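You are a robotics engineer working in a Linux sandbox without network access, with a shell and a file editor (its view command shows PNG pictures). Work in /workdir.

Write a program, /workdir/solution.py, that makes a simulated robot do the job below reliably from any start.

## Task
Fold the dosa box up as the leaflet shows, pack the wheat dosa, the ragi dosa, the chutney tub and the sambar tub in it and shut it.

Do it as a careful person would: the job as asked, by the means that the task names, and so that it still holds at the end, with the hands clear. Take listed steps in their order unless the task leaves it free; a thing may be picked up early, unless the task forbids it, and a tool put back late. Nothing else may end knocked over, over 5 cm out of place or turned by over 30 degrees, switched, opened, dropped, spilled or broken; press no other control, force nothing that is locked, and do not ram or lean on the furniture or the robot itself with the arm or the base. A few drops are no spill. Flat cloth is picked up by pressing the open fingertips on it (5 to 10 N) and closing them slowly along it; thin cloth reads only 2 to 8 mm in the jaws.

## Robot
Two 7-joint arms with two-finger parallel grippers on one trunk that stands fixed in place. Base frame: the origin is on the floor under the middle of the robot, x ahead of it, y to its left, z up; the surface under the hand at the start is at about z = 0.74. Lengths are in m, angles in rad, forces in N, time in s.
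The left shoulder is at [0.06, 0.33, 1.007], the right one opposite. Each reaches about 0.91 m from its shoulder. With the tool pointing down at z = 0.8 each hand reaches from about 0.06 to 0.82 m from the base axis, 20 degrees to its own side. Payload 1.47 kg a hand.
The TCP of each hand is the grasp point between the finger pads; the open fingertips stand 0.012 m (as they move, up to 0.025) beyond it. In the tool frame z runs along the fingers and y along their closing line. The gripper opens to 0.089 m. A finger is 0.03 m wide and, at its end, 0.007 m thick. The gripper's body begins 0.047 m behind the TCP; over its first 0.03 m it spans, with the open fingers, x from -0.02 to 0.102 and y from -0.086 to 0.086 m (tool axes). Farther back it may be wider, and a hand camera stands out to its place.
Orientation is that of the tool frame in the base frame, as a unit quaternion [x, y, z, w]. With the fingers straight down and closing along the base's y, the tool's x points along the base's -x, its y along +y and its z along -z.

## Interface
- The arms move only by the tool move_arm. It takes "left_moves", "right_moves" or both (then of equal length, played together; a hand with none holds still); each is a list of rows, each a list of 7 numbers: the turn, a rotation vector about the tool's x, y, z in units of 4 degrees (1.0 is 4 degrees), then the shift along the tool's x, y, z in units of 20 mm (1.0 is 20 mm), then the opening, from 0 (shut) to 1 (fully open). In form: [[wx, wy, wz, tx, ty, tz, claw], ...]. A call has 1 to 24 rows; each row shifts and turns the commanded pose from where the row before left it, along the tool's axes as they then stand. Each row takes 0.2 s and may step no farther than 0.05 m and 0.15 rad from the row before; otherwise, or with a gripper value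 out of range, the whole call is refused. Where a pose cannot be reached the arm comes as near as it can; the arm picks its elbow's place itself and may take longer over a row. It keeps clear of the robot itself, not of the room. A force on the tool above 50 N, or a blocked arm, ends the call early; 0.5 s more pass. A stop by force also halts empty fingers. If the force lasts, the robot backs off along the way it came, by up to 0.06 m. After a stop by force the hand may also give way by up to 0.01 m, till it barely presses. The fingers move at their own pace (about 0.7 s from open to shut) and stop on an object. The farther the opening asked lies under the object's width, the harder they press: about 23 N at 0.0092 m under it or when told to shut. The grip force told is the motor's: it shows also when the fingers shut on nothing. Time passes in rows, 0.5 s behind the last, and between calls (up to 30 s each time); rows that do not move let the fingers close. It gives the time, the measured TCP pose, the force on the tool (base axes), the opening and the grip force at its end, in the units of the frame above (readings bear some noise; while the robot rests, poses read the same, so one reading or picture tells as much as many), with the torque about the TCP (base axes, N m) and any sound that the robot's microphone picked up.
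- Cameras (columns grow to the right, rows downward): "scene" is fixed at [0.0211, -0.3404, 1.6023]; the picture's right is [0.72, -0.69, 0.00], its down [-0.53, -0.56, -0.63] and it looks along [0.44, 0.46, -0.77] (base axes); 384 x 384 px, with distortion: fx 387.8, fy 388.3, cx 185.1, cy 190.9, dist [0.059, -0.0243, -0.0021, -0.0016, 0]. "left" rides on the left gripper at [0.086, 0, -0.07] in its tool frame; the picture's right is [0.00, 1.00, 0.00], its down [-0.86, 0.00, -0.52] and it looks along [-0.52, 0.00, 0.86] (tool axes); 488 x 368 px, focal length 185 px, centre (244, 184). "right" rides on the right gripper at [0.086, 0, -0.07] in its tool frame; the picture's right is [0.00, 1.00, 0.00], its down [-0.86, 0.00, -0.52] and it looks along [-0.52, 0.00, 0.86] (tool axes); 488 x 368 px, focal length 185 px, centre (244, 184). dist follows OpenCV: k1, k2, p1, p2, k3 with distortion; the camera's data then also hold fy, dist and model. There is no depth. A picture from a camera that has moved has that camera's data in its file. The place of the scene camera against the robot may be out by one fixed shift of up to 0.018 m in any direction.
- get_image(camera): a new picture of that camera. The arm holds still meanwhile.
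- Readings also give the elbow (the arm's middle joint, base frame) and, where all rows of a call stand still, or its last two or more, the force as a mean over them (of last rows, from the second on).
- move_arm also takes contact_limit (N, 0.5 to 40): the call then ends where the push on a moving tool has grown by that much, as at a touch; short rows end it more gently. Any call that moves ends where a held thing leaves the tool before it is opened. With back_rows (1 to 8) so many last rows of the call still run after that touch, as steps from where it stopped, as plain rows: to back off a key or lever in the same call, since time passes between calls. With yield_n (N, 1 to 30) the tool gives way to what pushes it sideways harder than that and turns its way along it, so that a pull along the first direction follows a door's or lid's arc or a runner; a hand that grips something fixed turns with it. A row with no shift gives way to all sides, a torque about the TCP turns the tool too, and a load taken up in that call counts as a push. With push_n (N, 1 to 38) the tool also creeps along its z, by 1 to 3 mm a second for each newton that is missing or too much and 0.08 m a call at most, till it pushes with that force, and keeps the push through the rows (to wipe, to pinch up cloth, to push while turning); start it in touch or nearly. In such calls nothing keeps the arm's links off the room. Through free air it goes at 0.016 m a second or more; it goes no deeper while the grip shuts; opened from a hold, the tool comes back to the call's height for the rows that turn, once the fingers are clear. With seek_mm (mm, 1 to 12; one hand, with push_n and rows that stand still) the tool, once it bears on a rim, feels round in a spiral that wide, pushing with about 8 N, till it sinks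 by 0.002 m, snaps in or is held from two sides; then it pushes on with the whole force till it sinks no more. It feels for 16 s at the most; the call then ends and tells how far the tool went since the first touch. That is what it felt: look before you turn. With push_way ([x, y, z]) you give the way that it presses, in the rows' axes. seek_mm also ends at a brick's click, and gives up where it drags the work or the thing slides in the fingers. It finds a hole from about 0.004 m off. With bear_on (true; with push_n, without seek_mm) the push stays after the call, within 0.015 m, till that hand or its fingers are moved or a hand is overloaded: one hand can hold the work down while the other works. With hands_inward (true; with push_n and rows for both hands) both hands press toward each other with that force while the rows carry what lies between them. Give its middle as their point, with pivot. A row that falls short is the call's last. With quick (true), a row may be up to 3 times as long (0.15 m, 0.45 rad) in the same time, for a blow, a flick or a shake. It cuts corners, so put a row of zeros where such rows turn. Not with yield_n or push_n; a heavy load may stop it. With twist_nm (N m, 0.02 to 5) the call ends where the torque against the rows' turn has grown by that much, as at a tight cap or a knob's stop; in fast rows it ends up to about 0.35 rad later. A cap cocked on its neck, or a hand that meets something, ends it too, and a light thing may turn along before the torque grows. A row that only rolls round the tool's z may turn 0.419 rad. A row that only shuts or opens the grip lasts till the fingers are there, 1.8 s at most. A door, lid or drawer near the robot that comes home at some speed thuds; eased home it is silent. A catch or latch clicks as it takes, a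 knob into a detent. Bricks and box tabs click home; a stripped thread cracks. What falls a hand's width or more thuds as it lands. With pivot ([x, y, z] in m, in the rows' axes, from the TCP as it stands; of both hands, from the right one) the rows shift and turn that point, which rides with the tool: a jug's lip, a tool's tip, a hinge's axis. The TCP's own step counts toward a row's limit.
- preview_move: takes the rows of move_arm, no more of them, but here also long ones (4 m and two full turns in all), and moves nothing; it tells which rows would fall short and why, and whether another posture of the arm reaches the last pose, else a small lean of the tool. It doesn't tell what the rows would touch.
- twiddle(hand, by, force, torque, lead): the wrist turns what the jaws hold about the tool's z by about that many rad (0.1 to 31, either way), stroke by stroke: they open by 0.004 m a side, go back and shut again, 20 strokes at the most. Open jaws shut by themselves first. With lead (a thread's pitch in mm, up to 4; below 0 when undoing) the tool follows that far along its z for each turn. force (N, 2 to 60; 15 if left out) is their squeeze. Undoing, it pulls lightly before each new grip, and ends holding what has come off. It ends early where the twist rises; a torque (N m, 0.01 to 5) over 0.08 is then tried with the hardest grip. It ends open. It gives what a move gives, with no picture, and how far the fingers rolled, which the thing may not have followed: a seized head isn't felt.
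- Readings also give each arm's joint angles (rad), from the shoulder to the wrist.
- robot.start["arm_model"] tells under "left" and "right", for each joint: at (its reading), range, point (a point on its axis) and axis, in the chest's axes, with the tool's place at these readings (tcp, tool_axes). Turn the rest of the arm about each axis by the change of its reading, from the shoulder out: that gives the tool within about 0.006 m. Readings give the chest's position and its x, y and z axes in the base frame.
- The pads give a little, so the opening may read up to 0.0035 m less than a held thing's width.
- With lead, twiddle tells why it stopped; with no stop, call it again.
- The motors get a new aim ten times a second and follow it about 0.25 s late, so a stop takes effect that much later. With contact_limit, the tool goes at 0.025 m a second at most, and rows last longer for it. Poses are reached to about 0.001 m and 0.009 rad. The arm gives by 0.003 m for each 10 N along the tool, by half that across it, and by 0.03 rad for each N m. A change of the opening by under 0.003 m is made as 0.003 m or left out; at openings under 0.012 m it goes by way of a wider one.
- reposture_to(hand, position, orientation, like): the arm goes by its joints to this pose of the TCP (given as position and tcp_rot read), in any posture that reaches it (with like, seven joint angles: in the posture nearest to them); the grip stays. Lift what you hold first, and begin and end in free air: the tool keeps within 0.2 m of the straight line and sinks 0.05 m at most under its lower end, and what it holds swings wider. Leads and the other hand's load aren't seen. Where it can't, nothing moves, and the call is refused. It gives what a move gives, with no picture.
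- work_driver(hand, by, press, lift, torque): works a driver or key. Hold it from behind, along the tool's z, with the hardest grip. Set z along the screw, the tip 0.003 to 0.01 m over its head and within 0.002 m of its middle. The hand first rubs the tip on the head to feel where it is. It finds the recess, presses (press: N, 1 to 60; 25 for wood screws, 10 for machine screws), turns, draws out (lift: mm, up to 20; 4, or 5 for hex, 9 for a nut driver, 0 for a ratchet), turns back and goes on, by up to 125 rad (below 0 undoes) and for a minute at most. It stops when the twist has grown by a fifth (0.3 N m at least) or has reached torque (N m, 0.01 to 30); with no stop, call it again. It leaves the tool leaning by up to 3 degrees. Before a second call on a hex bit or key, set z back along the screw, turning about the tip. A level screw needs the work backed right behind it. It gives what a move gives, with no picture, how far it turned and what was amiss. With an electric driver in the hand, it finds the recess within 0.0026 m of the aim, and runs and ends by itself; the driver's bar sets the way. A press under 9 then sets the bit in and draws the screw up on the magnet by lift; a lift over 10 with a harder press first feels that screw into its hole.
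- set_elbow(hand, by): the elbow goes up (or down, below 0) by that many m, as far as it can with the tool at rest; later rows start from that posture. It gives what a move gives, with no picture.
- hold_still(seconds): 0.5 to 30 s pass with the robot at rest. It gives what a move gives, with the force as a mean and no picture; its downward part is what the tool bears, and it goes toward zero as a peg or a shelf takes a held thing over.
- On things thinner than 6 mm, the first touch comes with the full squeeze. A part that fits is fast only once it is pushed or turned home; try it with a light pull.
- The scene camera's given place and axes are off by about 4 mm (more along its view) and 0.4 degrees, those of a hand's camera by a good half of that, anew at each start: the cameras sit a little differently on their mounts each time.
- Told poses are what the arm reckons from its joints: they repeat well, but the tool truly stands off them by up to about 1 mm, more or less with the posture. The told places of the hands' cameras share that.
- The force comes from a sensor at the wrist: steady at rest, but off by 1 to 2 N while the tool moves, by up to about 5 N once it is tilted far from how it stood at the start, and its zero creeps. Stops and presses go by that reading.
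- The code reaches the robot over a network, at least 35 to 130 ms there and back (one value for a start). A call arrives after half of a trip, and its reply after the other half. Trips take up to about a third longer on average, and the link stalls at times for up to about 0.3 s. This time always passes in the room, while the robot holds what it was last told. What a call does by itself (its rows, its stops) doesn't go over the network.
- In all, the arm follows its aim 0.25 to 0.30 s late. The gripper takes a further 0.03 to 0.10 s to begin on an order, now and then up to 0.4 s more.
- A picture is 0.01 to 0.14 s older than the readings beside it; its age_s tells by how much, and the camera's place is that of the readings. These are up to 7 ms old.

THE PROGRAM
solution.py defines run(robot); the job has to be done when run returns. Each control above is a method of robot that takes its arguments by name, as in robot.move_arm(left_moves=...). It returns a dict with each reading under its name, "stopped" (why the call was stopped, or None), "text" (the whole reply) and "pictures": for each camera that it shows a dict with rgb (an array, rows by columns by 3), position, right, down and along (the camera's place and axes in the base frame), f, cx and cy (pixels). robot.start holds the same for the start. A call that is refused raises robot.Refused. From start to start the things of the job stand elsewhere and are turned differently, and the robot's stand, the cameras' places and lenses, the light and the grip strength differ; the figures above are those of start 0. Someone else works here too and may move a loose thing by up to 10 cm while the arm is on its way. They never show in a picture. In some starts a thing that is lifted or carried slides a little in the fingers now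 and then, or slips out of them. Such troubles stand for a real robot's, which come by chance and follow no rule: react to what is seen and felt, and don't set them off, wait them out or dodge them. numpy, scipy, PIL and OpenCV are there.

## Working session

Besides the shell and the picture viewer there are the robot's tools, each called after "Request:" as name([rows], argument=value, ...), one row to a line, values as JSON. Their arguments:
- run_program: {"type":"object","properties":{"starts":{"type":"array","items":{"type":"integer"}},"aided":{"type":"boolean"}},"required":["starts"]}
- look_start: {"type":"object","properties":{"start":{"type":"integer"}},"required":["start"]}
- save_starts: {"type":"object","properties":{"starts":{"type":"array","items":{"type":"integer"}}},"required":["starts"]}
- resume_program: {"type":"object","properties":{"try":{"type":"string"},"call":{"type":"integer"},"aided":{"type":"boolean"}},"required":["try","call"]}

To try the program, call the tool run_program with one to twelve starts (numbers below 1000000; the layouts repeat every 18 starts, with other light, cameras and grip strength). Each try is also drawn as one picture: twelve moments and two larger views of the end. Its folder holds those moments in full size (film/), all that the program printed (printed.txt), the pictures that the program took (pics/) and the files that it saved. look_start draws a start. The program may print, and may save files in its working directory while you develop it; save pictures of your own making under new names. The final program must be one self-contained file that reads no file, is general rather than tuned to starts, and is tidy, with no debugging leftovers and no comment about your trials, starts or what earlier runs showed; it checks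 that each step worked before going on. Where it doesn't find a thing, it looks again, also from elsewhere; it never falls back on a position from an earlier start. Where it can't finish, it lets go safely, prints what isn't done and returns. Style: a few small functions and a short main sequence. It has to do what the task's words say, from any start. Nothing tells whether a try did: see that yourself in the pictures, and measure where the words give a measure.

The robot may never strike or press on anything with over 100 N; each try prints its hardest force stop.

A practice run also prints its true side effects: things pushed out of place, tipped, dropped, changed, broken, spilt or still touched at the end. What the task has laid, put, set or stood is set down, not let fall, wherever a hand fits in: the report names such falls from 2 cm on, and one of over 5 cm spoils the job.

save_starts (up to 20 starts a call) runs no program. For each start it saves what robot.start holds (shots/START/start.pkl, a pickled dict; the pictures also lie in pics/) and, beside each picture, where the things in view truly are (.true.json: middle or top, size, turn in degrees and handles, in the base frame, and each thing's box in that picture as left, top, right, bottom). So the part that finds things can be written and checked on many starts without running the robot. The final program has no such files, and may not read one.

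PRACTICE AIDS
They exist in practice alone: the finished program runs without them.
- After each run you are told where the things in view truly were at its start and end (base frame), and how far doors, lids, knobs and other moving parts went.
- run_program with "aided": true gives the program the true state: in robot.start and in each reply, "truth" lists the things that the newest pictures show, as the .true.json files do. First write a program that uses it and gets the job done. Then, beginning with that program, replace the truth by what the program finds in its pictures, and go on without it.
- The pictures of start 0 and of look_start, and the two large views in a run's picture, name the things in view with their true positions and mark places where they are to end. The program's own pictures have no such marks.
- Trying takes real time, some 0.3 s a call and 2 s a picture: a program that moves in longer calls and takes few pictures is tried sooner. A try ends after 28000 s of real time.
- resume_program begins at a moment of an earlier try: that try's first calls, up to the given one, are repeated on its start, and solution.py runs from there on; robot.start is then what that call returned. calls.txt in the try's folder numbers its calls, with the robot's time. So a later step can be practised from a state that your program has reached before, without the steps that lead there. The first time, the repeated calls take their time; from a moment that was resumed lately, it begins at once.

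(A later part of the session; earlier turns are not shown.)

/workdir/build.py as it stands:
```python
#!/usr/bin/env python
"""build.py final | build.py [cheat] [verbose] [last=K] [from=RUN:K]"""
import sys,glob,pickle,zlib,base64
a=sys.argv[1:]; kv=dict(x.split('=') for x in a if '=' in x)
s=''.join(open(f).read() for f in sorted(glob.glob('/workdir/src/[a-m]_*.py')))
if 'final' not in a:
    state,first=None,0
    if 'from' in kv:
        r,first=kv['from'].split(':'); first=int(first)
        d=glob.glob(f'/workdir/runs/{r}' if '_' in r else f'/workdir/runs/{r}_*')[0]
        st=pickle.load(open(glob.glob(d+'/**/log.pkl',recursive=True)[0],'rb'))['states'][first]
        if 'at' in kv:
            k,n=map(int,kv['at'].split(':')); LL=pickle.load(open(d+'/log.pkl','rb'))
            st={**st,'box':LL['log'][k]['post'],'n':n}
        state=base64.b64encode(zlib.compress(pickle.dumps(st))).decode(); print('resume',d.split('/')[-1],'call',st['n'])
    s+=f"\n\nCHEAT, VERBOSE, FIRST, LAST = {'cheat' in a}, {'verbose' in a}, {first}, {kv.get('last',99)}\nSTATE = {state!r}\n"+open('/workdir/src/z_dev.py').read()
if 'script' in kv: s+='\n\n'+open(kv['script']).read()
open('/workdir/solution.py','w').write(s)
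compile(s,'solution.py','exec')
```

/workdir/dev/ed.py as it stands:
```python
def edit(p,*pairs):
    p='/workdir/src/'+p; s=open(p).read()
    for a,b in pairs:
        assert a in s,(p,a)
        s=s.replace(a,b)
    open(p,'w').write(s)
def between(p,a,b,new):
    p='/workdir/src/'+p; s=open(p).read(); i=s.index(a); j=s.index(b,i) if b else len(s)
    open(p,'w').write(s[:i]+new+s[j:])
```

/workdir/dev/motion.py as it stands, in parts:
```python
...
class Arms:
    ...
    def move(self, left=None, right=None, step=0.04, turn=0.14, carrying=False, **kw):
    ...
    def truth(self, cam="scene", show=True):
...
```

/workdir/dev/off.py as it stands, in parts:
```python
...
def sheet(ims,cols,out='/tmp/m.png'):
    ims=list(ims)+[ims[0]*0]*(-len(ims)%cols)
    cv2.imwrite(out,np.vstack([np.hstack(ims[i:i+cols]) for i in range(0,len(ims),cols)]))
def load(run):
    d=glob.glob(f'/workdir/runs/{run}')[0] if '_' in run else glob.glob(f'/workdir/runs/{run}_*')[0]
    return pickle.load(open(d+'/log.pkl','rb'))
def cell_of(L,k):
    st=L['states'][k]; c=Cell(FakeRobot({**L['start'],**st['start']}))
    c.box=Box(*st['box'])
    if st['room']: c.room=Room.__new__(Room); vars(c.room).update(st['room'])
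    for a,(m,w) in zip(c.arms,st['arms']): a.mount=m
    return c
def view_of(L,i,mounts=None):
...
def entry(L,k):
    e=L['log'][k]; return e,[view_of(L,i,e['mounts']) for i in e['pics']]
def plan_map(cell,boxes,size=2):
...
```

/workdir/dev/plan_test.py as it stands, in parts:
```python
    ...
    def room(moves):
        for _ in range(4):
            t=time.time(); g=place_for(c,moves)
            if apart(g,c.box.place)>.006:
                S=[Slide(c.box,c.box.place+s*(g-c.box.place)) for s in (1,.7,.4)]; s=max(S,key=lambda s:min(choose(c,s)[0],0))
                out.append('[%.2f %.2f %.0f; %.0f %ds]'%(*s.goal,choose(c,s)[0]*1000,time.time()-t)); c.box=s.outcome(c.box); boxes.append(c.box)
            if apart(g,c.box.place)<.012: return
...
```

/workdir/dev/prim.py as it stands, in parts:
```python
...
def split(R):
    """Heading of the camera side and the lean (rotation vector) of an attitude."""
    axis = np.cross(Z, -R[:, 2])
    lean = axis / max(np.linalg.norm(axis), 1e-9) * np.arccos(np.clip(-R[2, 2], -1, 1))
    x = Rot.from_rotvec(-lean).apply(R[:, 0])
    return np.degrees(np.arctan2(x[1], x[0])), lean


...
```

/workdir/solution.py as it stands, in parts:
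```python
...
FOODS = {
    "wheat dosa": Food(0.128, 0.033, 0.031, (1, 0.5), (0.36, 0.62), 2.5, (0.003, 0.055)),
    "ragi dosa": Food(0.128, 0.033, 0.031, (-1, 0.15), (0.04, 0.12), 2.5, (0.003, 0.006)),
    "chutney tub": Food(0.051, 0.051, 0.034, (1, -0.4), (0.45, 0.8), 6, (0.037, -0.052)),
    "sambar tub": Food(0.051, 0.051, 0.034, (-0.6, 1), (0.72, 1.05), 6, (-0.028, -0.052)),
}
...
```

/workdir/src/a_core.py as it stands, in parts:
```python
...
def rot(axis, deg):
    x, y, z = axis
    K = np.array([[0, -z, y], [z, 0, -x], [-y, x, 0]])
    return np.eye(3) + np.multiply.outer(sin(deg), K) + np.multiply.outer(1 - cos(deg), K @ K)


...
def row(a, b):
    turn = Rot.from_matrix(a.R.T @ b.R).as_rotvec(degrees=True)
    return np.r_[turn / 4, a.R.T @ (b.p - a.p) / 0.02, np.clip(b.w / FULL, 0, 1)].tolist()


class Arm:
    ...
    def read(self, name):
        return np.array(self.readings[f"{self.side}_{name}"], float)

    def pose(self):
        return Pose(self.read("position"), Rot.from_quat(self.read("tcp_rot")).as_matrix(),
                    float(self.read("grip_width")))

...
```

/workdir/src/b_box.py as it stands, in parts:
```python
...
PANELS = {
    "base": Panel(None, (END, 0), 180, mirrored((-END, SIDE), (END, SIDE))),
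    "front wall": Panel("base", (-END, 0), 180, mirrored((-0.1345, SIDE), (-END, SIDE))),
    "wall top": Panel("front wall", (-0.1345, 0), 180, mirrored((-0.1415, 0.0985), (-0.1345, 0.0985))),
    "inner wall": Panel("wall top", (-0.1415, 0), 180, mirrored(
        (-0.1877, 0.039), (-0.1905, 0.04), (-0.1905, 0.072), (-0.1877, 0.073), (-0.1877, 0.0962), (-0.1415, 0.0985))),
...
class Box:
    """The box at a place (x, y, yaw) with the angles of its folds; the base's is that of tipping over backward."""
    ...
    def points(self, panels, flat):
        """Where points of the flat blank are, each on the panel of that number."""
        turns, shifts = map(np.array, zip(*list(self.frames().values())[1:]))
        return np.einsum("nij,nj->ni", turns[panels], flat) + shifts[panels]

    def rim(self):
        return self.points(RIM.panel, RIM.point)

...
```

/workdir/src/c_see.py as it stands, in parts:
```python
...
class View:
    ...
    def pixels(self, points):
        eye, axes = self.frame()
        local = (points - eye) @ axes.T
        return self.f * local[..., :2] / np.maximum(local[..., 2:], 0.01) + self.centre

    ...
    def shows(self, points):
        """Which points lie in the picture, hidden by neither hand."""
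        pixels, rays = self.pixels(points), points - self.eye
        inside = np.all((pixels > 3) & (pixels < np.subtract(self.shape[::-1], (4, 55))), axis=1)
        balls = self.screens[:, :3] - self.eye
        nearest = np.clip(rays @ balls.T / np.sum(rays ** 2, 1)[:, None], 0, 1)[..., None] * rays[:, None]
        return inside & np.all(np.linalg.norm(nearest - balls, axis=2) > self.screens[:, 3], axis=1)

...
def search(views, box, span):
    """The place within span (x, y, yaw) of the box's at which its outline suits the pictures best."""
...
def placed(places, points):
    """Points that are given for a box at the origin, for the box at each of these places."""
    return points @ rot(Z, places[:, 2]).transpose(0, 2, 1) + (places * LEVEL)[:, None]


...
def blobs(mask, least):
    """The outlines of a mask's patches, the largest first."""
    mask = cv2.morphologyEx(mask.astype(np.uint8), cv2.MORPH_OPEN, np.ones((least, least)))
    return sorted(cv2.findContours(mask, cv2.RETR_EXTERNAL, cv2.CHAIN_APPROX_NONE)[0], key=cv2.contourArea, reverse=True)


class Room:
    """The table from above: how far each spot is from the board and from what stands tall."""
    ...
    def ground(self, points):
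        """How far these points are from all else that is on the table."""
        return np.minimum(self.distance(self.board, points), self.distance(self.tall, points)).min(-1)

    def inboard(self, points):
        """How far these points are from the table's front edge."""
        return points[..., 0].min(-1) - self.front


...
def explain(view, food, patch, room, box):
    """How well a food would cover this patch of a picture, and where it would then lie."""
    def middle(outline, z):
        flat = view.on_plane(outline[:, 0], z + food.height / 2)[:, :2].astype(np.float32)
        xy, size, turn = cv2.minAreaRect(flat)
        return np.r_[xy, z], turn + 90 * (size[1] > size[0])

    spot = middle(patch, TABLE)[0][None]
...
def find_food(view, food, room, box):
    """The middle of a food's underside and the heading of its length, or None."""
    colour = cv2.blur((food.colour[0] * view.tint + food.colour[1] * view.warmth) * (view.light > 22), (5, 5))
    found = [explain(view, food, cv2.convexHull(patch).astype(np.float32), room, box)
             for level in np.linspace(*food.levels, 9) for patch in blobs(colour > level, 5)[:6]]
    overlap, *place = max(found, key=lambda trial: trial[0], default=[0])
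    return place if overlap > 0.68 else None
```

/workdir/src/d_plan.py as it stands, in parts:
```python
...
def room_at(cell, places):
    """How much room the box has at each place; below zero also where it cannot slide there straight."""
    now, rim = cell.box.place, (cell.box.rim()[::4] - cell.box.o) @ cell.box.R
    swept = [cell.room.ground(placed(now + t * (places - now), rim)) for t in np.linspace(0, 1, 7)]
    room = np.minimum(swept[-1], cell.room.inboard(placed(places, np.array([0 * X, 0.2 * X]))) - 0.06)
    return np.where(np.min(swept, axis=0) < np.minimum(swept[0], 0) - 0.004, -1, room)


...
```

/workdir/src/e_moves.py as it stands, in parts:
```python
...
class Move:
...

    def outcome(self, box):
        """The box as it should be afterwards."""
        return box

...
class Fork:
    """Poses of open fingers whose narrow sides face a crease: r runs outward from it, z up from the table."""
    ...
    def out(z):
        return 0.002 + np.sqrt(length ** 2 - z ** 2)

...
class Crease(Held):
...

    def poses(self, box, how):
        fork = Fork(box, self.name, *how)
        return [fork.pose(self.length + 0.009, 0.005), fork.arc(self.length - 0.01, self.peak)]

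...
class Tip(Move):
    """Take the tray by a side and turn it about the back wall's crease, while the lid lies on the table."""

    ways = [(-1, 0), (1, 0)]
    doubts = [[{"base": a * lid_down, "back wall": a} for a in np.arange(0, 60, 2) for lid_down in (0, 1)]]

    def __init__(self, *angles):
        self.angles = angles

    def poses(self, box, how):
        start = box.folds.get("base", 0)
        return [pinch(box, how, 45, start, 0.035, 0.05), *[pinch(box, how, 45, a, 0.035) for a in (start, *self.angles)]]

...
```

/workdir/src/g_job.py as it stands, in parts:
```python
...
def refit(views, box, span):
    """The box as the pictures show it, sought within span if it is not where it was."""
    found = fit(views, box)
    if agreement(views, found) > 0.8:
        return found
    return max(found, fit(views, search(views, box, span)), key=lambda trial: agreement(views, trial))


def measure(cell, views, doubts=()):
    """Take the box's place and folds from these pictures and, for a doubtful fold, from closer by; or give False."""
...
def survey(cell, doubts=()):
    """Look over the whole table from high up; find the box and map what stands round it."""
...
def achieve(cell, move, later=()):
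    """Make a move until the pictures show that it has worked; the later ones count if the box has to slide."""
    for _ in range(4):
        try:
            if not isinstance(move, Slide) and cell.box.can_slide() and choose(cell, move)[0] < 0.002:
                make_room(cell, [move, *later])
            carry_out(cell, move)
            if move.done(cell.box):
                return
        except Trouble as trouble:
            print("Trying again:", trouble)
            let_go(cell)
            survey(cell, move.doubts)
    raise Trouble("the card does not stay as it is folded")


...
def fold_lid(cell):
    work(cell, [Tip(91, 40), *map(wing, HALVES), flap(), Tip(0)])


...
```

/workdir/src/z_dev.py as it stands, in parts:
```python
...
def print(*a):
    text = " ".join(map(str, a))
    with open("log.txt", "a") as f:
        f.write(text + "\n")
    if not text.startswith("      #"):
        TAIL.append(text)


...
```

```bash
cd /workdir && sed -i 's/if agreement(views, found) > 0.8:/if agreement(views, found) > 0.85:/' src/g_job.py && cat > dev/food_test.py <<'E'
exec(open('/workdir/dev/off.py').read())
from multiprocessing import Pool
def one(run):
    L=load(run); out=[]
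    if 3 not in L['states']: return out
    c=cell_of(L,3); n0=L['states'][3]['n']
    for k,e in enumerate(L['log']):
        if e['tag']!='food': continue
        i=e['pics'][0]; v=view_of(L,i,e['mounts']); box=Box(*e['prior'])
        for n,f in FOODS.items():
            t=v.truth.get(n); r=find_food(v,f,c.room,box)
            if not t:
                if r: out.append((run,k,i,n,False,np.array([99,99,0])))
                continue
            p=np.r_[t['centre'][:2],t['foot_top_z'][0]]
            if p[2]>.76: continue
            P=p+np.array([(x*f.length/2,y*f.width/2,f.height*.8) for x in (-1,0,1) for y in (-1,1)])@rot(Z,t['yaw']).T
            d=p-v.eye; vis=v.shows(P).all() and -d[2]/np.linalg.norm(d)>.75
            out.append((run,k,i,n,vis,None if not r else np.r_[((r[0]-p)@rot(Z,t['yaw']))[:2]*1000,(r[1]-t['yaw']+90)%180-90 if 'dosa' in n else 0]))
    return out
R=sum(Pool(2).map(one,sys.argv[1:],1),[])
for n in FOODS:
    a=[r for r in R if r[3]==n and r[4]]; E=np.array([r[5] for r in a if r[5] is not None]); ok=np.hypot(*E[:,:2].T)<12
    print(n,'visible',len(a),'found',len(E),'ok',ok.sum(),'mean',E[ok].mean(0).round(1),'sd',E[ok].std(0).round(1),'max',np.abs(E[ok]).max(0).round(1))
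    print('   missed',[(r[0][4:],r[2]) for r in a if r[5] is None][:12])
    print('   wrong',[(r[0][4:],r[2],bool(r[4]),r[5].round().tolist()) for r in R if r[3]==n and r[5] is not None and np.hypot(*r[5][:2])>12][:10])
E
OMP_NUM_THREADS=1 python dev/food_test.py 053_start{0,1,2,4,8,9,11,14,15}
cat > /tmp/t.py <<'E'
exec(open('/workdir/dev/off.py').read())
for run,k in (('053_start8',27),('053_start11',27)):
    L=load(run); e,vs=entry(L,k); c=cell_of(L,2); c.box=Box(*e['prior'])
    def glance(*a): print('glance'); raise Trouble
    t=time.time()
    try: print(measure(c,vs[:1],Tip.doubts),c.box.place,c.box.folds['base'],c.box.folds['back wall'],time.time()-t)
    except Trouble: pass
E
python /tmp/t.py
```

```text
wheat dosa visible 91 found 91 ok 91 mean [ 0.   0.3 -0.1] sd [2.  1.4 0.7] max [6.2 5.2 2.2]
   missed []
   wrong [('start0', 71, False, [10.0, -346.0, 84.0])]
ragi dosa visible 101 found 101 ok 101 mean [0.  0.2 0.1] sd [2.5 1.3 0.6] max [5.1 4.4 2. ]
   missed []
   wrong [('start0', 59, False, [-14.0, 2.0, -0.0])]
chutney tub visible 112 found 112 ok 111 mean [0.1 0.1 0. ] sd [2.7 2.1 0. ] max [7.3 6.4 0. ]
   missed []
   wrong [('start2', 58, False, [79.0, 120.0, 0.0]), ('start8', 63, False, [75.0, -245.0, 0.0]), ('start9', 62, False, [43.0, 415.0, 0.0]), ('start11', 81, False, [122.0, -63.0, 0.0]), ('start15', 89, True, [-212.0, 119.0, 0.0])]
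sambar tub visible 93 found 78 ok 78 mean [ 0.3 -0.4  0. ] sd [1.5 1.8 0. ] max [4.8 7.9 0. ]
   missed [('start0', 58), ('start1', 88), ('start1', 94), ('start1', 100), ('start1', 111), ('start2', 59), ('start2', 65), ('start2', 71), ('start2', 77), ('start4', 58), ('start14', 64), ('start15', 60)]
   wrong [('start14', 68, False, [-12.0, -12.0, 0.0])]
True [  0.47204432   0.31091148 -64.05147876] 0.01 31.15873570087957 1.6902062892913818
True [  0.44502876   0.34170217 -59.53463873] 0.01 32.80755484185646 1.6612730026245117
```

```bash
cd /workdir && cat > /tmp/t.py <<'E'
exec(open('/workdir/dev/off.py').read())
ims=[]
for run,i in (('0',58),('1',88),('1',111),('2',59),('2',71),('4',58),('14',64),('15',60)):
    L=load('053_start'+run); v=view_of(L,i); t=v.truth['sambar tub']; x,y=v.pixels(np.array(t['centre'])).astype(int)
    pad=lambda a:cv2.resize(cv2.copyMakeBorder(a,40,40,40,40,cv2.BORDER_CONSTANT)[y:y+80,x:x+80],(200,200),interpolation=cv2.INTER_NEAREST)
    J=lambda a,lo,hi:cv2.applyColorMap(np.clip((cv2.blur(a,(5,5))-lo)/(hi-lo)*255,0,255).astype(np.uint8),cv2.COLORMAP_JET)
    ims.append(np.vstack([pad(np.ascontiguousarray(v.rgb[...,::-1])),pad(J(v.warmth-.6*v.tint,0,1.5)),pad(J(-v.tint,-.3,.6))]))
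sheet(ims,8)
E
python /tmp/t.py
```

```text
(no output)
```

View /tmp/m.png

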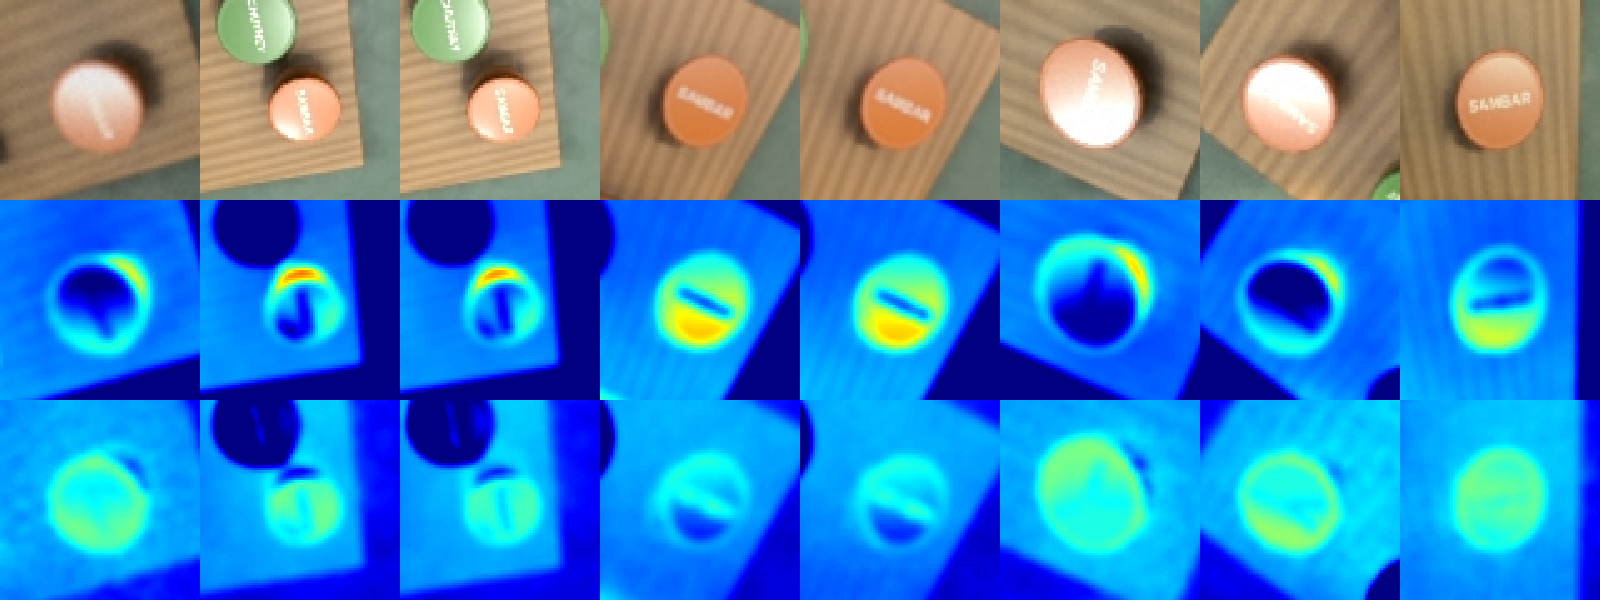

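```bash
cd /workdir && cat > /tmp/e.py <<'E'
exec(open('/workdir/dev/ed.py').read())
between('c_see.py','Food = namedtuple','def food_outline','''# A food's colour weighs tint and warmth. Its levels are the least that its rim has under glare, the least
# that its core has and the most that a rim can ask for. The grip is in N; the spot is its place in the tray.
Food = namedtuple("Food", "length width height colour levels grip spot")
FOODS = {
    "wheat dosa": Food(0.128, 0.033, 0.031, (1, 0.5), (0.33, 0.45, 0.62), 2.5, (0.003, 0.055)),
    "ragi dosa": Food(0.128, 0.033, 0.031, (-1, 0.15), (0.04, 0.08, 0.12), 2.5, (0.003, 0.006)),
    "chutney tub": Food(0.051, 0.051, 0.034, (1, -0.4), (0.1, 0.5, 0.8), 6, (0.037, -0.052)),
    "sambar tub": Food(0.051, 0.051, 0.034, (-1.2, 1), (0.42, 0.74, 1.05), 6, (-0.028, -0.052)),
}


''')
between('c_see.py','def find_food',None,'''def find_food(view, food, room, box):
    """The middle of a food's underside and the heading of its length, or None."""
    colour = cv2.blur((food.colour[0] * view.tint + food.colour[1] * view.warmth) * (view.light > 22), (5, 5))
    faint, core, strong = food.levels
    found = []
    for level in np.linspace(faint, strong, 10):
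        for patch in blobs(colour > level, 4)[:8]:
            hull = cv2.convexHull(patch)
            if np.mean(colour[cv2.fillConvexPoly(np.zeros(view.shape, np.uint8), hull, 1) > 0] > core) > 0.03:
                found.append(explain(view, food, hull.astype(np.float32), room, box))
    overlap, *place = max(found, key=lambda trial: trial[0], default=[0])
    return place if overlap > 0.68 else None
''')
E
python /tmp/e.py; OMP_NUM_THREADS=1 python dev/food_test.py 053_start{0,1,2,4,8,9,11,14,15,16}
```

```text
wheat dosa visible 95 found 95 ok 95 mean [-0.1 -0.4  0. ] sd [1.8 1.7 0.7] max [5.1 5.4 2.4]
   missed []
   wrong [('start0', 71, False, [11.0, -347.0, 84.0]), ('start16', 68, False, [0.0, -16.0, -14.0]), ('start16', 69, False, [0.0, -16.0, -14.0]), ('start16', 75, False, [21.0, -39.0, -28.0]), ('start16', 80, False, [20.0, -40.0, -26.0]), ('start16', 85, False, [19.0, -39.0, -28.0]), ('start16', 90, False, [19.0, -40.0, -27.0]), ('start16', 95, False, [22.0, -40.0, -28.0])]
ragi dosa visible 105 found 105 ok 105 mean [ 0.  -0.2  0.2] sd [1.8 1.8 0.6] max [5.  4.9 2. ]
   missed []
   wrong [('start0', 59, False, [-13.0, 3.0, -0.0]), ('start1', 88, False, [13.0, 3.0, 0.0]), ('start1', 94, False, [12.0, 4.0, 1.0]), ('start1', 100, False, [13.0, 3.0, -1.0]), ('start1', 111, False, [14.0, 3.0, 0.0]), ('start16', 75, False, [-19.0, 38.0, -23.0]), ('start16', 80, False, [-21.0, 35.0, -26.0]), ('start16', 85, False, [-20.0, 35.0, -25.0]), ('start16', 90, False, [-20.0, 36.0, -24.0]), ('start16', 95, False, [-19.0, 38.0, -21.0])]
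chutney tub visible 120 found 120 ok 120 mean [0.3 1.2 0. ] sd [3.3 3.1 0. ] max [7.8 8.9 0. ]
   missed []
   wrong []
sambar tub visible 100 found 100 ok 100 mean [-0.1 -0.1  0. ] sd [2.4 2.8 0. ] max [9.9 8.  0. ]
   missed []
   wrong [('start2', 75, False, [30.0, 14.0, 0.0]), ('start2', 76, False, [30.0, 13.0, 0.0]), ('start14', 68, False, [-13.0, -16.0, 0.0]), ('start14', 69, False, [-12.0, -15.0, 0.0]), ('start15', 61, False, [-1.0, -13.0, 0.0]), ('start15', 73, False, [-13.0, 10.0, 0.0])]
```

```bash
cd /workdir && cat > /tmp/e.py <<'E'
exec(open('/workdir/dev/ed.py').read())
edit('c_see.py',
('''                found.append(explain(view, food, hull.astype(np.float32), room, box))
    overlap, *place = max(found, key=lambda trial: trial[0], default=[0])
    return place if overlap > 0.68 else None
''','''                overlap, *place = explain(view, food, hull.astype(np.float32), room, box)
                if overlap > 0.7:
                    found.append((overlap - np.interp(level, (faint, core), (0.12, 0)), place))
    return max(found, key=lambda trial: trial[0], default=(0, None))[1]
'''))
E
python /tmp/e.py; OMP_NUM_THREADS=1 python dev/food_test.py 053_start{0,1,2,4,8,9,11,14,15} | cut -c1-250; grep -h "> Tip" -A3 runs/053_start{8,11}/log.txt | head -5 | cut -c1-150; sed -n '/> Tip/,/track/p' runs/053_start8/log.txt | head -12 | cut -c1-110
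```

```text
wheat dosa visible 91 found 91 ok 91 mean [-0.  -0.3  0. ] sd [1.9 1.7 0.7] max [5.5 5.4 2.4]
   missed []
   wrong [('start0', 71, False, [11.0, -347.0, 84.0])]
ragi dosa visible 101 found 101 ok 101 mean [ 0.  -0.3  0.3] sd [1.8 1.6 0.6] max [4.9 4.  2. ]
   missed []
   wrong [('start1', 88, False, [13.0, 4.0, 1.0]), ('start1', 100, False, [12.0, 3.0, -1.0]), ('start1', 111, False, [12.0, 3.0, 0.0])]
chutney tub visible 112 found 112 ok 112 mean [0.4 0.8 0. ] sd [3.1 2.9 0. ] max [8.5 8.9 0. ]
   missed []
   wrong []
sambar tub visible 93 found 93 ok 93 mean [ 0.2 -0.1  0. ] sd [2.2 3.  0. ] max [9.9 8.2 0. ]
   missed []
   wrong [('start2', 76, False, [30.0, 13.0, 0.0]), ('start14', 68, False, [-13.0, -16.0, 0.0]), ('start14', 69, False, [-12.0, -15.0, 0.0]), ('start15', 73, False, [-13.0, 10.0, 0.0])]
 > Tip : left (-1, 0) aid None  (#194)
      #195 l [ -33.  -101.1   71.5] [-0.1  0.4 -0.3] w 34.7 g 0.0 o [0. 0. 0.]
      #196 l [   3.8 -102.1   36.1] [-0.   0.4 -0.3] w 34.7 g 0.2 o [0. 0. 0.]
      #197 l [   3.6 -102.3   36.1] [ 0.   0.5 -0.3] w 2.8 g 17.4 o [0. 0. 0.]
--
 > Tip : left (-1, 0) aid None  (#194)
      #195 l [ -33.  -101.1   71.5] [-0.1  0.4 -0.3] w 34.7 g 0.0 o [0. 0. 0.]
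      #196 l [   3.8 -102.1   36.1] [-0.   0.4 -0.3] w 34.7 g 0.2 o [0. 0. 0.]
      #197 l [   3.6 -102.3   36.1] [ 0.   0.5 -0.3] w 2.8 g 17.4 o [0. 0. 0.]
      #198 l [ 119.7 -100.8   88. ] [0.6 0.  3.1] w 3.1 g 18.5 o [ 0. -0.  0.]
      #200 l [  39.  -101.3   78.1] [-0.   0.4 -1. ] w 2.8 g 18.4 o [ 0.  0. -0.]
      #202 l [  40.1 -101.8   78.1] [-0.1  0.5 -0.5] w 34.7 g 0.2 o [0. 0. 0.]
      #203 l [  31.4 -101.5  127.8] [-0.   0.4 -0.3] w 34.7 g 0.1 o [ 0.  0. -0.]
      #204 l [  30.7 -101.4  159.8] [0.4 0.5 0.2] w 34.7 g 0.0 o [0. 0. 0.]
   !! track the box is not where it was
 > Tip : left (-1, 0) aid None  (#215)
      #216 l [ -32.6 -101.5   72. ] [-0.   0.6 -0.2] w 34.7 g 0.0 o [ 0.  0. -0.]
```

```bash
cd /workdir && cat > /tmp/t.py <<'E'
exec(open('/workdir/dev/off.py').read())
from multiprocessing import Pool
def one(run):
    L=load(run); out=[]; c=cell_of(L,3)
    for k,e in enumerate(L['log']):
        if e['tag']!='food' or 'tub' not in e['name']: continue
        i=e['pics'][0]; v=view_of(L,i,e['mounts']); box=Box(*e['prior']); f=FOODS[e['name']]; t=v.truth.get(e['name'])
        if not t or v.eye[2]>.93: continue
        p=np.r_[t['centre'][:2],t['foot_top_z'][0]]; r=find_food(v,f,c.room,box)
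        colour = cv2.blur((f.colour[0] * v.tint + f.colour[1] * v.warmth) * (v.light > 22), (5, 5)); row=[]
        R=v.arm.pose().R
        for l in np.linspace(f.levels[0],f.levels[2],10)[::2]:
            b=max([explain(v,f,cv2.convexHull(q).astype(np.float32),c.room,box) for q in blobs(colour>l,4)[:8]],key=lambda a:a[0],default=[0])
            row.append('%.2f%s'%(b[0],((b[1]-p)@R*1000)[:2].round().astype(int).tolist() if b[0]>.6 else ''))
        out.append('%s %s %s | %s'%(run[9:],e['name'][:3],r and ((r[0]-p)@R*1000)[:2].round().astype(int).tolist(),' '.join(row)))
    return out
for s in sum(Pool(2).map(one,['053_start%d'%k for k in (0,1,2,4,8,9,11,14,15)],1),[]): print(s)
E
OMP_NUM_THREADS=1 python /tmp/t.py
```

```text
0 chu [-4, 5] | 0.04 0.03 0.80[-3, 5] 0.77[-3, 5] 0.72[-2, 0]
0 sam [-1, 1] | 0.19 0.90[0, 1] 0.92[-1, 1] 0.82[-1, 5] 0.51
1 chu [-4, 4] | 0.09 0.13 0.81[-4, 4] 0.68[2, 2] 0.15
1 chu [0, 2] | 0.93[-1, 2] 0.91[0, 2] 0.64[3, -7] 0.08 0.03
1 chu [-1, 3] | 0.94[-1, 3] 0.90[-1, 3] 0.63[3, -3] 0.08 0.03
1 chu [-1, 3] | 0.93[-1, 3] 0.86[1, -1] 0.69[2, -2] 0.08 0.03
1 chu [-3, -1] | 0.09 0.13 0.81[-4, -1] 0.67[1, 3] 0.15
1 chu [-1, 3] | 0.83[-2, -2] 0.82[-2, -2] 0.59 0.09 0.04
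2 chu [-3, 4] | 0.86[-3, -1] 0.84[-3, 3] 0.80[-2, -1] 0.78[-2, -1] 0.74[-2, -1]
2 sam [-3, 3] | 0.55 0.90[-2, 0] 0.86[-2, 4] 0.84[-3, -1] 0.78[-3, -2]
4 chu [-3, -1] | 0.08 0.09 0.83[-3, -1] 0.79[-3, -2] 0.76[-1, 3]
4 chu [-1, -1] | 0.00 0.01 0.81[-3, 5] 0.81[-3, 4] 0.82[-3, 2]
4 chu [-3, -2] | 0.00 0.00 0.83[-3, -2] 0.84[-3, -2] 0.80[-2, -2]
4 sam [-2, -1] | 0.41 0.87[1, -2] 0.85[-2, 4] 0.85[-2, -2] 0.79[0, 3]
8 chu [-2, 2] | 0.07 0.84[-2, -3] 0.80[-1, 2] 0.78[-2, 1] 0.74[-2, 1]
8 sam [-1, -3] | 0.09 0.87[-1, -2] 0.85[0, 3] 0.86[-1, -3] 0.79[-1, 3]
9 chu [-1, -2] | 0.86[-2, 3] 0.84[-2, 3] 0.81[-2, 3] 0.79[-2, 3] 0.75[-2, -2]
9 chu [-2, 2] | 0.85[-2, 3] 0.85[-2, 2] 0.81[-2, 2] 0.78[-2, 3] 0.75[-2, 3]
9 sam [0, 1] | 0.08 0.83[1, -5] 0.83[0, -4] 0.84[-1, 3] 0.82[-1, 2]
11 chu [-5, 4] | 0.86[-4, 4] 0.84[-4, 4] 0.82[-5, 4] 0.79[-5, -1] 0.76[-4, 4]
11 sam [-2, 1] | 0.09 0.91[-2, 1] 0.95[-2, 1] 0.93[-3, 0] 0.80[-6, -1]
11 sam [-4, 2] | 0.07 0.61[-7, -5] 0.91[-4, 2] 0.87[-4, 3] 0.84[-4, 3]
14 chu [-1, 1] | 0.94[-1, 3] 0.92[-2, 3] 0.87[-1, 2] 0.71[-1, -5] 0.12
14 sam [1, 1] | 0.10 0.73[9, 1] 0.94[1, 1] 0.88[0, 0] 0.49
14 sam [-4, 4] | 0.08 0.87[-4, 3] 0.91[-4, 4] 0.85[-4, -1] 0.82[-4, -1]
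15 chu [-3, 6] | 0.83[-2, 6] 0.84[-2, 6] 0.82[-2, 5] 0.78[-2, 6] 0.75[-3, 2]
15 sam [-2, 6] | 0.55 0.82[1, 2] 0.82[-1, 6] 0.83[-2, 6] 0.80[-2, 6]
```

```bash
cd /workdir && cat > /tmp/e.py <<'E'
exec(open('/workdir/dev/ed.py').read())
edit('c_see.py',
('''        xy, size, turn = cv2.minAreaRect(flat)
        return np.r_[xy, z], turn + 90 * (size[1] > size[0])
''','''        (_, size, turn), m = cv2.minAreaRect(flat), cv2.moments(1000 * flat)
        return np.array([m["m10"], m["m01"], 0]) / max(1000 * m["m00"], 1e-9) + z * Z, turn + 90 * (size[1] > size[0])
'''))
E
python /tmp/e.py; OMP_NUM_THREADS=1 python dev/food_test.py 053_start{0,1,2,4,8,9,11,14,15} | cut -c1-250
```

```text
wheat dosa visible 91 found 91 ok 91 mean [ 0.3 -0.5  0. ] sd [1.7 1.6 0.7] max [5.2 3.7 2.4]
   missed []
   wrong [('start0', 71, False, [12.0, -349.0, 84.0]), ('start0', 76, False, [12.0, -2.0, 10.0])]
ragi dosa visible 101 found 101 ok 101 mean [ 0.6 -0.4  0.3] sd [1.8 1.6 0.6] max [6.3 3.7 2. ]
   missed []
   wrong [('start1', 88, False, [12.0, 3.0, 1.0]), ('start1', 111, False, [12.0, 3.0, 1.0]), ('start8', 63, False, [-13.0, -0.0, -0.0]), ('start11', 64, False, [-12.0, 2.0, -0.0])]
chutney tub visible 112 found 112 ok 112 mean [0.5 0.7 0. ] sd [2.9 2.3 0. ] max [7.6 8.4 0. ]
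   missed []
   wrong [('start15', 59, False, [-25.0, 14.0, 0.0])]
sambar tub visible 93 found 93 ok 93 mean [ 0.2 -0.3  0. ] sd [1.8 2.5 0. ] max [8.2 6.2 0. ]
   missed []
   wrong [('start2', 75, False, [31.0, 18.0, 0.0]), ('start2', 76, False, [31.0, 16.0, 0.0]), ('start14', 68, False, [-6.0, -17.0, 0.0]), ('start14', 69, False, [-3.0, -14.0, 0.0]), ('start15', 61, False, [-6.0, -21.0, 0.0]), ('start15', 73, False, [
```

```bash
cd /workdir && cat > /tmp/e.py <<'E'
exec(open('/workdir/dev/ed.py').read())
edit('e_moves.py',
('''    def outcome(self, box):
        """The box as it should be afterwards."""''','''    def first(self, box):
        """The moves that have to be made before this one."""
        return []

    def outcome(self, box):
        """The box as it should be afterwards."""'''),
('''    def poses(self, box, how):
        fork = Fork(box, self.name, *how)
''','''    def first(self, box):
        return [Tip(*Tip.BACK)] if PANELS[self.name].parent == "lid" and box.folds["base"] < 12 else []

    def poses(self, box, how):
        fork = Fork(box, self.name, *how)
'''),
('''    ways = [(-1, 0), (1, 0)]
    doubts''','''    BACK = (91, 40)  # up to the back wall, then down to where the crease bears the tray

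    ways = [(-1, 0), (1, 0)]
    doubts'''))
edit('g_job.py',
('''    for _ in range(4):
        try:
            if not isinstance''','''    for _ in range(4):
        for earlier in move.first(cell.box):
            achieve(cell, earlier, [move, *later])
        try:
            if not isinstance'''),
('''            survey(cell, move.doubts)
''','''            may_topple = cell.box.folds.get("base", 0) > 12 and not isinstance(move, Tip)
            survey(cell, Tip.doubts * may_topple + move.doubts)
'''),('Tip(91, 40)','Tip(*Tip.BACK)'))
E
python /tmp/e.py; cat > dev/jumps.py <<'E'
import re,sys,glob,numpy as np
for f in sorted(glob.glob('/workdir/runs/%s_*/log.txt'%sys.argv[1])):
    last=None; slid=False; out=[]; move=''
    for l in open(f):
        if l.startswith(' > '): move=l[3:22].split(':')[0]; slid|='Slide' in l
        m=re.search(r'(\w+\[\d+\]) \((\S+) (\S+) (\S+)\)(?: err \[(.*?)\])?',l)
        if m:
            p=np.array(m.groups()[1:4],float)
            if last is not None and not slid and np.linalg.norm((p-last)*[1,1,.003])>.012: out.append('%s after %s: %s'%(m.group(1),move,((p-last)*[1000,1000,1]).round()))
            if m.group(5) and np.abs(np.array(m.group(5).split(),float)*[1,1,2]).max()>4: out.append('%s ERR %s'%(m.group(1),m.group(5)))
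            last=p; slid=False
    print(f.split('/')[-2],'; '.join(out)[:400])
E
python dev/jumps.py 053; ./build.py
```

```text
053_start0 
053_start1 
053_start10 
053_start11 track[40] ERR -4.9 -0.9  0.5
053_start12 
053_start14 track[21] ERR 1.1 4.3 0.5
053_start15 survey[0] ERR -1.6 -4.6  0.3; track[36] ERR -4.3  0.6  0.2
053_start16 track[40] after Tip : [-6. 24.  1.]; track[40] ERR -25.1   2.3   0.5; track[41] ERR -25.    2.1   0.5; track[42] ERR -24.5   1.8   0.3; track[45] ERR -28.8   1.2   0.5; track[49] ERR -28.9   2.4   0.4; survey[54] ERR -30.3  -1.5   0.2; survey[57] ERR -30.3  -1.5   0.2; survey[60] ERR -30.2  -1.3   0.2; survey[63] ERR -29.9  -1.1   0.1; survey[67] ERR -29.9  -1.5   0.2; survey[70] ERR -30.1  -1.4  
053_start2 survey[0] ERR -1.4 -4.1  0.2
053_start4 survey[0] ERR -6.8 -3.3 -0.1
053_start8 track[39] ERR -0.2  4.1 -0.6
053_start9 
```

```bash
cd /workdir && cat > dev/moved.py <<'E'
exec(open('/workdir/dev/off.py').read())
for d in sorted(glob.glob('/workdir/runs/%s_*'%sys.argv[1])):
    L=pickle.load(open(d+'/log.pkl','rb')); last={}; out=[]
    moves=[(int(re.search(r'\(#(\d+)\)',l).group(1)),l[3:22].split(':')[0]) for l in open(d+'/log.txt') if l.startswith(' > ')]
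    n3=L['states'][3]['n'] if 3 in L['states'] else 1e9
    for p in L['pics']:
        for k,t in p['truth'].items():
            if 'board' in k or 'leaflet' in k or (k in FOODS and p['n']<n3):
                c=np.array(t['centre'])
                if k in last and np.linalg.norm(c-last[k][0])>.004: out.append('%s %.0fmm #%d-%d (%s)'%(k[:11],1000*np.linalg.norm(c-last[k][0]),last[k][1],p['n'],[m for n,m in moves if n<p['n']][-1:]))
                last[k]=c,p['n']
    print(d.split('/')[-1],'; '.join(out)[:300])
E
python dev/moved.py 053
```

```text
053_start0 
053_start1 sambar tub 30mm #113-128 (['Ears right'])
053_start10 
053_start11 
053_start12 
053_start14 
053_start15 wheat dosa 20mm #187-193 (['Slide [  0.4372   0']); ragi dosa 23mm #187-193 (['Slide [  0.4372   0']); chutney tub 28mm #187-193 (['Slide [  0.4372   0']); sambar tub 35mm #187-193 (['Slide [  0.4372   0']); parts board 25mm #183-198 (['Slide [  0.4372   0'])
053_start16 
053_start2 
053_start4 
053_start8 
053_start9 wheat dosa 4mm #188-194 (['Slide [  0.4479   0']); ragi dosa 9mm #188-194 (['Slide [  0.4479   0']); chutney tub 15mm #188-194 (['Slide [  0.4479   0']); sambar tub 15mm #188-194 (['Slide [  0.4479   0']); parts board 11mm #184-217 (['Crease left wing'])
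```

```bash
cd /workdir && cat > /tmp/t.py <<'E'
exec(open('/workdir/dev/off.py').read())
ims=[]
for run in ('053_start15','053_start9'):
    L=load(run); c=cell_of(L,2)
    k=[k for k,e in enumerate(L['log']) if e['tag']=='survey' and L['pics'][e['pics'][0]]['n']>L['states'][2]['n']][0]
    e,vs=entry(L,k); c.box=Box(*e['post']); c.room=Room(vs[:2],c.box); goal=Box(*L['log'][k+2]['post'])
    t=vs[1].truth.get('parts board') or vs[0].truth['parts board']; print(t['size'],t['centre'],t['yaw'],c.box.place,goal.place)
    path=[Box(p,c.box.folds) for p in np.linspace(c.box.place,goal.place,5)]
    print([round(float(c.room.ground(Box(p,c.box.folds).rim())),3) for p in np.linspace(c.box.place,goal.place,13)])
    im=plan_map(c,path,4)
    C=np.array(t['centre'])+np.array([(a*t['size'][0]/2,b*t['size'][1]/2,0) for a,b in((1,1),(1,-1),(-1,-1),(-1,1))])@rot(Z,t['yaw']).T
    ij=((C-Room.CELLS[0,0])/Room.CELL*4)[:,:2]; pts=np.c_[361*4-1-ij[:,1]-200,221*4-1-ij[:,0]-80]
    cv2.polylines(im,[pts.astype(np.int32)],True,(0,0,255),1); ims.append(im[100:620,150:800])
sheet(ims,2)
E
python /tmp/t.py
```

```text
[0.2, 0.26, 0.01] [0.441, -0.178, 0.745] 90.0 [  0.48215467   0.1495657  -32.54540761] [  0.43616099   0.27624489 -62.34971752]
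[0.014, 0.012, 0.008, 0.003, -0.006, -0.008, 0.001, 0.01, 0.016, 0.01, 0.014, 0.02, 0.027]
[0.2, 0.26, 0.01] [0.466, -0.137, 0.745] 14.0 [  0.49288221   0.19843984 -28.80727181] [  0.44590004   0.35415416 -62.04235194]
[0.04, 0.032, 0.025, 0.02, 0.018, 0.015, 0.011, 0.005, -0.006, 0.007, 0.018, 0.02, 0.016]
```

View /tmp/m.png

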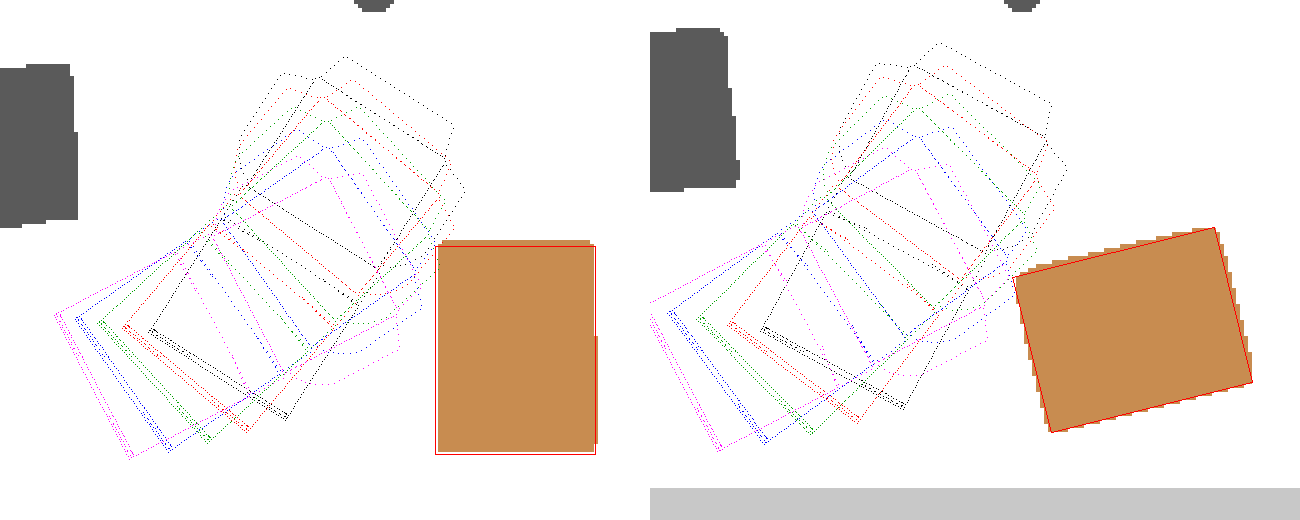

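```bash
cd /workdir && cat > /tmp/e.py <<'E'
exec(open('/workdir/dev/ed.py').read())
between('d_plan.py','def room_at','def best_place','''def room_at(cell, places):
    """How much room the box has at each place; below zero also where it cannot slide there straight."""
    now, rim = cell.box.place, (cell.box.rim() - cell.box.o) @ cell.box.R
    rim = rim[distance_to_hull(rim) < 0.012][::2]
    here, there = cell.room.ground(placed(now[None], rim)), cell.room.ground(placed(places, rim))
    room = np.minimum(there, cell.room.inboard(placed(places, np.array([0 * X, 0.2 * X]))) - 0.06)
    for t in np.linspace(0, 1, 25)[1:-1]:
        free = np.flatnonzero(room > 0)
        passing = cell.room.ground(placed(now + t * (places[free] - now), rim))
        room[free[passing < np.minimum(np.minimum(here, there[free]), 0.012) - 0.004]] = -1
    return room


def distance_to_hull(points):
    hull = cv2.convexHull(points[:, :2].astype(np.float32))
    return np.array([cv2.pointPolygonTest(hull, (x, y), True) for x, y, _ in points])


''')
E
python /tmp/e.py; time OMP_NUM_THREADS=1 python dev/plan_test.py 053_start{0,1,2,4,8,9,10,11,12,14,15,16} 052_start3 048_start5 046_start6 048_start7 | cut -c1-330
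```

```text
053_start0 [  0.45   0.21 -15.07] front 0.22
   left side 30l [0.51 0.21 -27; 24 9s] right side 19r Ears 15l Ears 19r front wall 15l Roll 19l [0.48 0.33 -63; 29 3s] Tip 30l left wing 18l right wing 20r flap 16r Tip 30l [0.36 0.16 18; 29 2s] whe 30 rag 30 chu 30 sam 29 Shut 18l
053_start1 [ 0.57  0.18 98.08] front 0.42
   right side 10l [0.49 0.02 20; 30 8s] left side 12l Ears 16l Ears 13r [0.53 0.11 71; 30 2s] front wall 16r Roll 24r [0.49 0.02 23; 30 4s] Tip 19l left wing 15l [0.57 0.00 107; 30 2s] right wing 15l flap 16l Tip 30r [0.52 0.05 92; 30 1s] whe 28 rag 30 chu 30 sam 30 Shut 30l
053_start4 [  0.55   0.22 -13.36] front 0.28
   left side 30l [0.52 0.20 -28; 30 8s] right side 22r Ears 18l Ears 19r front wall 16l Roll 19l [0.46 0.33 -61; 30 5s] Tip 30l left wing 24l right wing 16r flap 17r Tip 30l [0.37 0.19 23; 28 3s] whe 29 rag 30 chu 26 sam 30 Shut 15l
053_start2 [  0.45   0.2  -32.65] front 0.27
   left side 30l [0.49 0.20 -39; 30 12s] right side 30r Ears 16l Ears 18r front wall 16l Roll 19l [0.46 0.29 -66; 30 4s] Tip 29l left wing 24l right wing 17r flap 30r Tip 30l [0.37 0.17 18; 30 3s] whe 30 rag 30 chu 30 sam 30 Shut 16l
053_start9 [ 0.43  0.2  -2.15] front 0.27
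   left side 30l [0.51 0.21 -29; 30 12s] right side 19r Ears 17l Ears 23r front wall 17l Roll 19l [0.41 0.37 -59; 30 4s] Tip 30l left wing 22l right wing 26r flap 24r Tip 30l [0.36 0.15 16; 27 2s] whe 30 rag 30 chu 30 sam 30 Shut 16l
053_start8 [ 0.39  0.2  -7.59] front 0.22
   left side 27l [0.49 0.20 -35; 30 16s] right side 23r Ears 17l Ears 24r front wall 15l Roll 19l [0.46 0.32 -62; 28 5s] Tip 25l left wing 24l right wing 18r flap 28r Tip 26l [0.37 0.19 22; 28 3s] whe 30 rag 30 chu 27 sam 30 Shut 16l
053_start10 [  0.43   0.11 -11.61] front 0.28
   left side 30l [0.49 0.11 -39; 30 14s] right side 28r Ears 17l Ears 29r front wall 17l Roll 24l [0.39 0.24 -63; 30 4s] Tip 30l left wing 17l right wing 16r flap 23r Tip 30l [0.53 0.10 -150; 30 2s] whe -30 rag -30 chu -18 sam -23 Shut 16r
053_start11 [0.49 0.18 1.76] front 0.28
   left side 30l [0.51 0.21 -28; 30 11s] right side 15r Ears 16l Ears 22r front wall 17l Roll 19l [0.47 0.35 -64; 28 4s] Tip 30l left wing 19l right wing 23r flap 15r Tip 30l [0.35 0.18 20; 28 2s] whe 30 rag 30 chu 30 sam 30 Shut 15l
053_start12 [ 0.47  0.2  -2.83] front 0.27
   left side 30l [0.51 0.20 -27; 30 10s] right side 19r Ears 15l Ears 21r front wall 17l Roll 19l [0.44 0.34 -60; 30 5s] Tip 30l left wing 24l right wing 17r flap 18r Tip 30l [0.35 0.15 15; 28 3s] whe 30 rag 30 chu 30 sam 30 Shut 15l
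053_start14 [0.44 0.01 4.5 ] front 0.22
   left side 30l [0.50 0.02 -28; 30 17s] right side 17r Ears 15l Ears 29r front wall 19l Roll 24l [0.40 0.09 -34; 30 3s] Tip 30r left wing 30l right wing 20r flap 21r Tip 30r [0.44 0.10 -43; 30 1s] whe 30 rag 30 chu 23 sam 30 Shut 18r
053_start15 [ 0.49  0.16 -9.6 ] front 0.22
   left side 30l [0.50 0.17 -31; 30 12s] right side 24r Ears 15l Ears 30r front wall 17l Roll 19l [0.47 0.28 -67; 30 4s] Tip 30l left wing 18l right wing 23r flap 20r Tip 30l [0.36 0.17 17; 30 3s] whe 30 rag 30 chu 25 sam 29 Shut 15l
053_start16 [  0.44   0.15 -15.91] front 0.27
   left side 30l [0.50 0.15 -31; 30 16s] right side 23r Ears 15l Ears 30r front wall 16l Roll 19l [0.42 0.17 -43; 30 3s] Tip 30r left wing 25l right wing 15r flap 19r Tip 30r [0.41 0.18 -43; 30 2s] whe 21 rag 30 chu 30 sam 30 Shut 18r
052_start3 [ 0.47  0.21 -0.64] front 0.22
   left side 30l [0.51 0.20 -28; 30 13s] right side 21r Ears 16l Ears 20r front wall 17l Roll 19l [0.46 0.33 -61; 28 6s] Tip 27l left wing 24l right wing 15r flap 17r Tip 28l [0.36 0.20 23; 28 3s] whe 25 rag 30 chu 30 sam 30 Shut 17l
048_start5 [0.54 0.16 5.92] front 0.27
   left side 30l [0.53 0.17 -27; 30 11s] right side 17r Ears 19l Ears 19r front wall 17l Roll 19l [0.47 0.33 -63; 30 5s] Tip 30l left wing 22l right wing 22r flap 21r Tip 30l [0.37 0.18 21; 28 3s] whe 30 rag 30 chu 30 sam 27 Shut 15l
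046_start6 [  0.51   0.19 -28.13] front 0.27
   left side 30l [0.51 0.20 -28; 30 8s] right side 27r Ears 17l Ears 21r front wall 17l Roll 19l [0.35 0.13 11; 30 5s] Tip 30l left wing 30l right wing 14r flap 14l Tip 30l [0.35 0.13 14; 30 1s] whe 30 rag 30 chu 30 sam 30 Shut 19l
048_start7 [  0.48   0.21 -31.73] front 0.32
   left side 30l [0.54 0.19 -35; 30 9s] right side 21r Ears 19l Ears 16r front wall 18l Roll 19l [0.40 0.38 -59; 30 4s] Tip 30l left wing 22l right wing 27r flap 22r Tip 30l [0.39 0.17 25; 28 2s] whe 30 rag 30 chu 14 sam 22 Shut 9l
real	3m10.424s
user	6m7.590s
sys	0m1.872s
```

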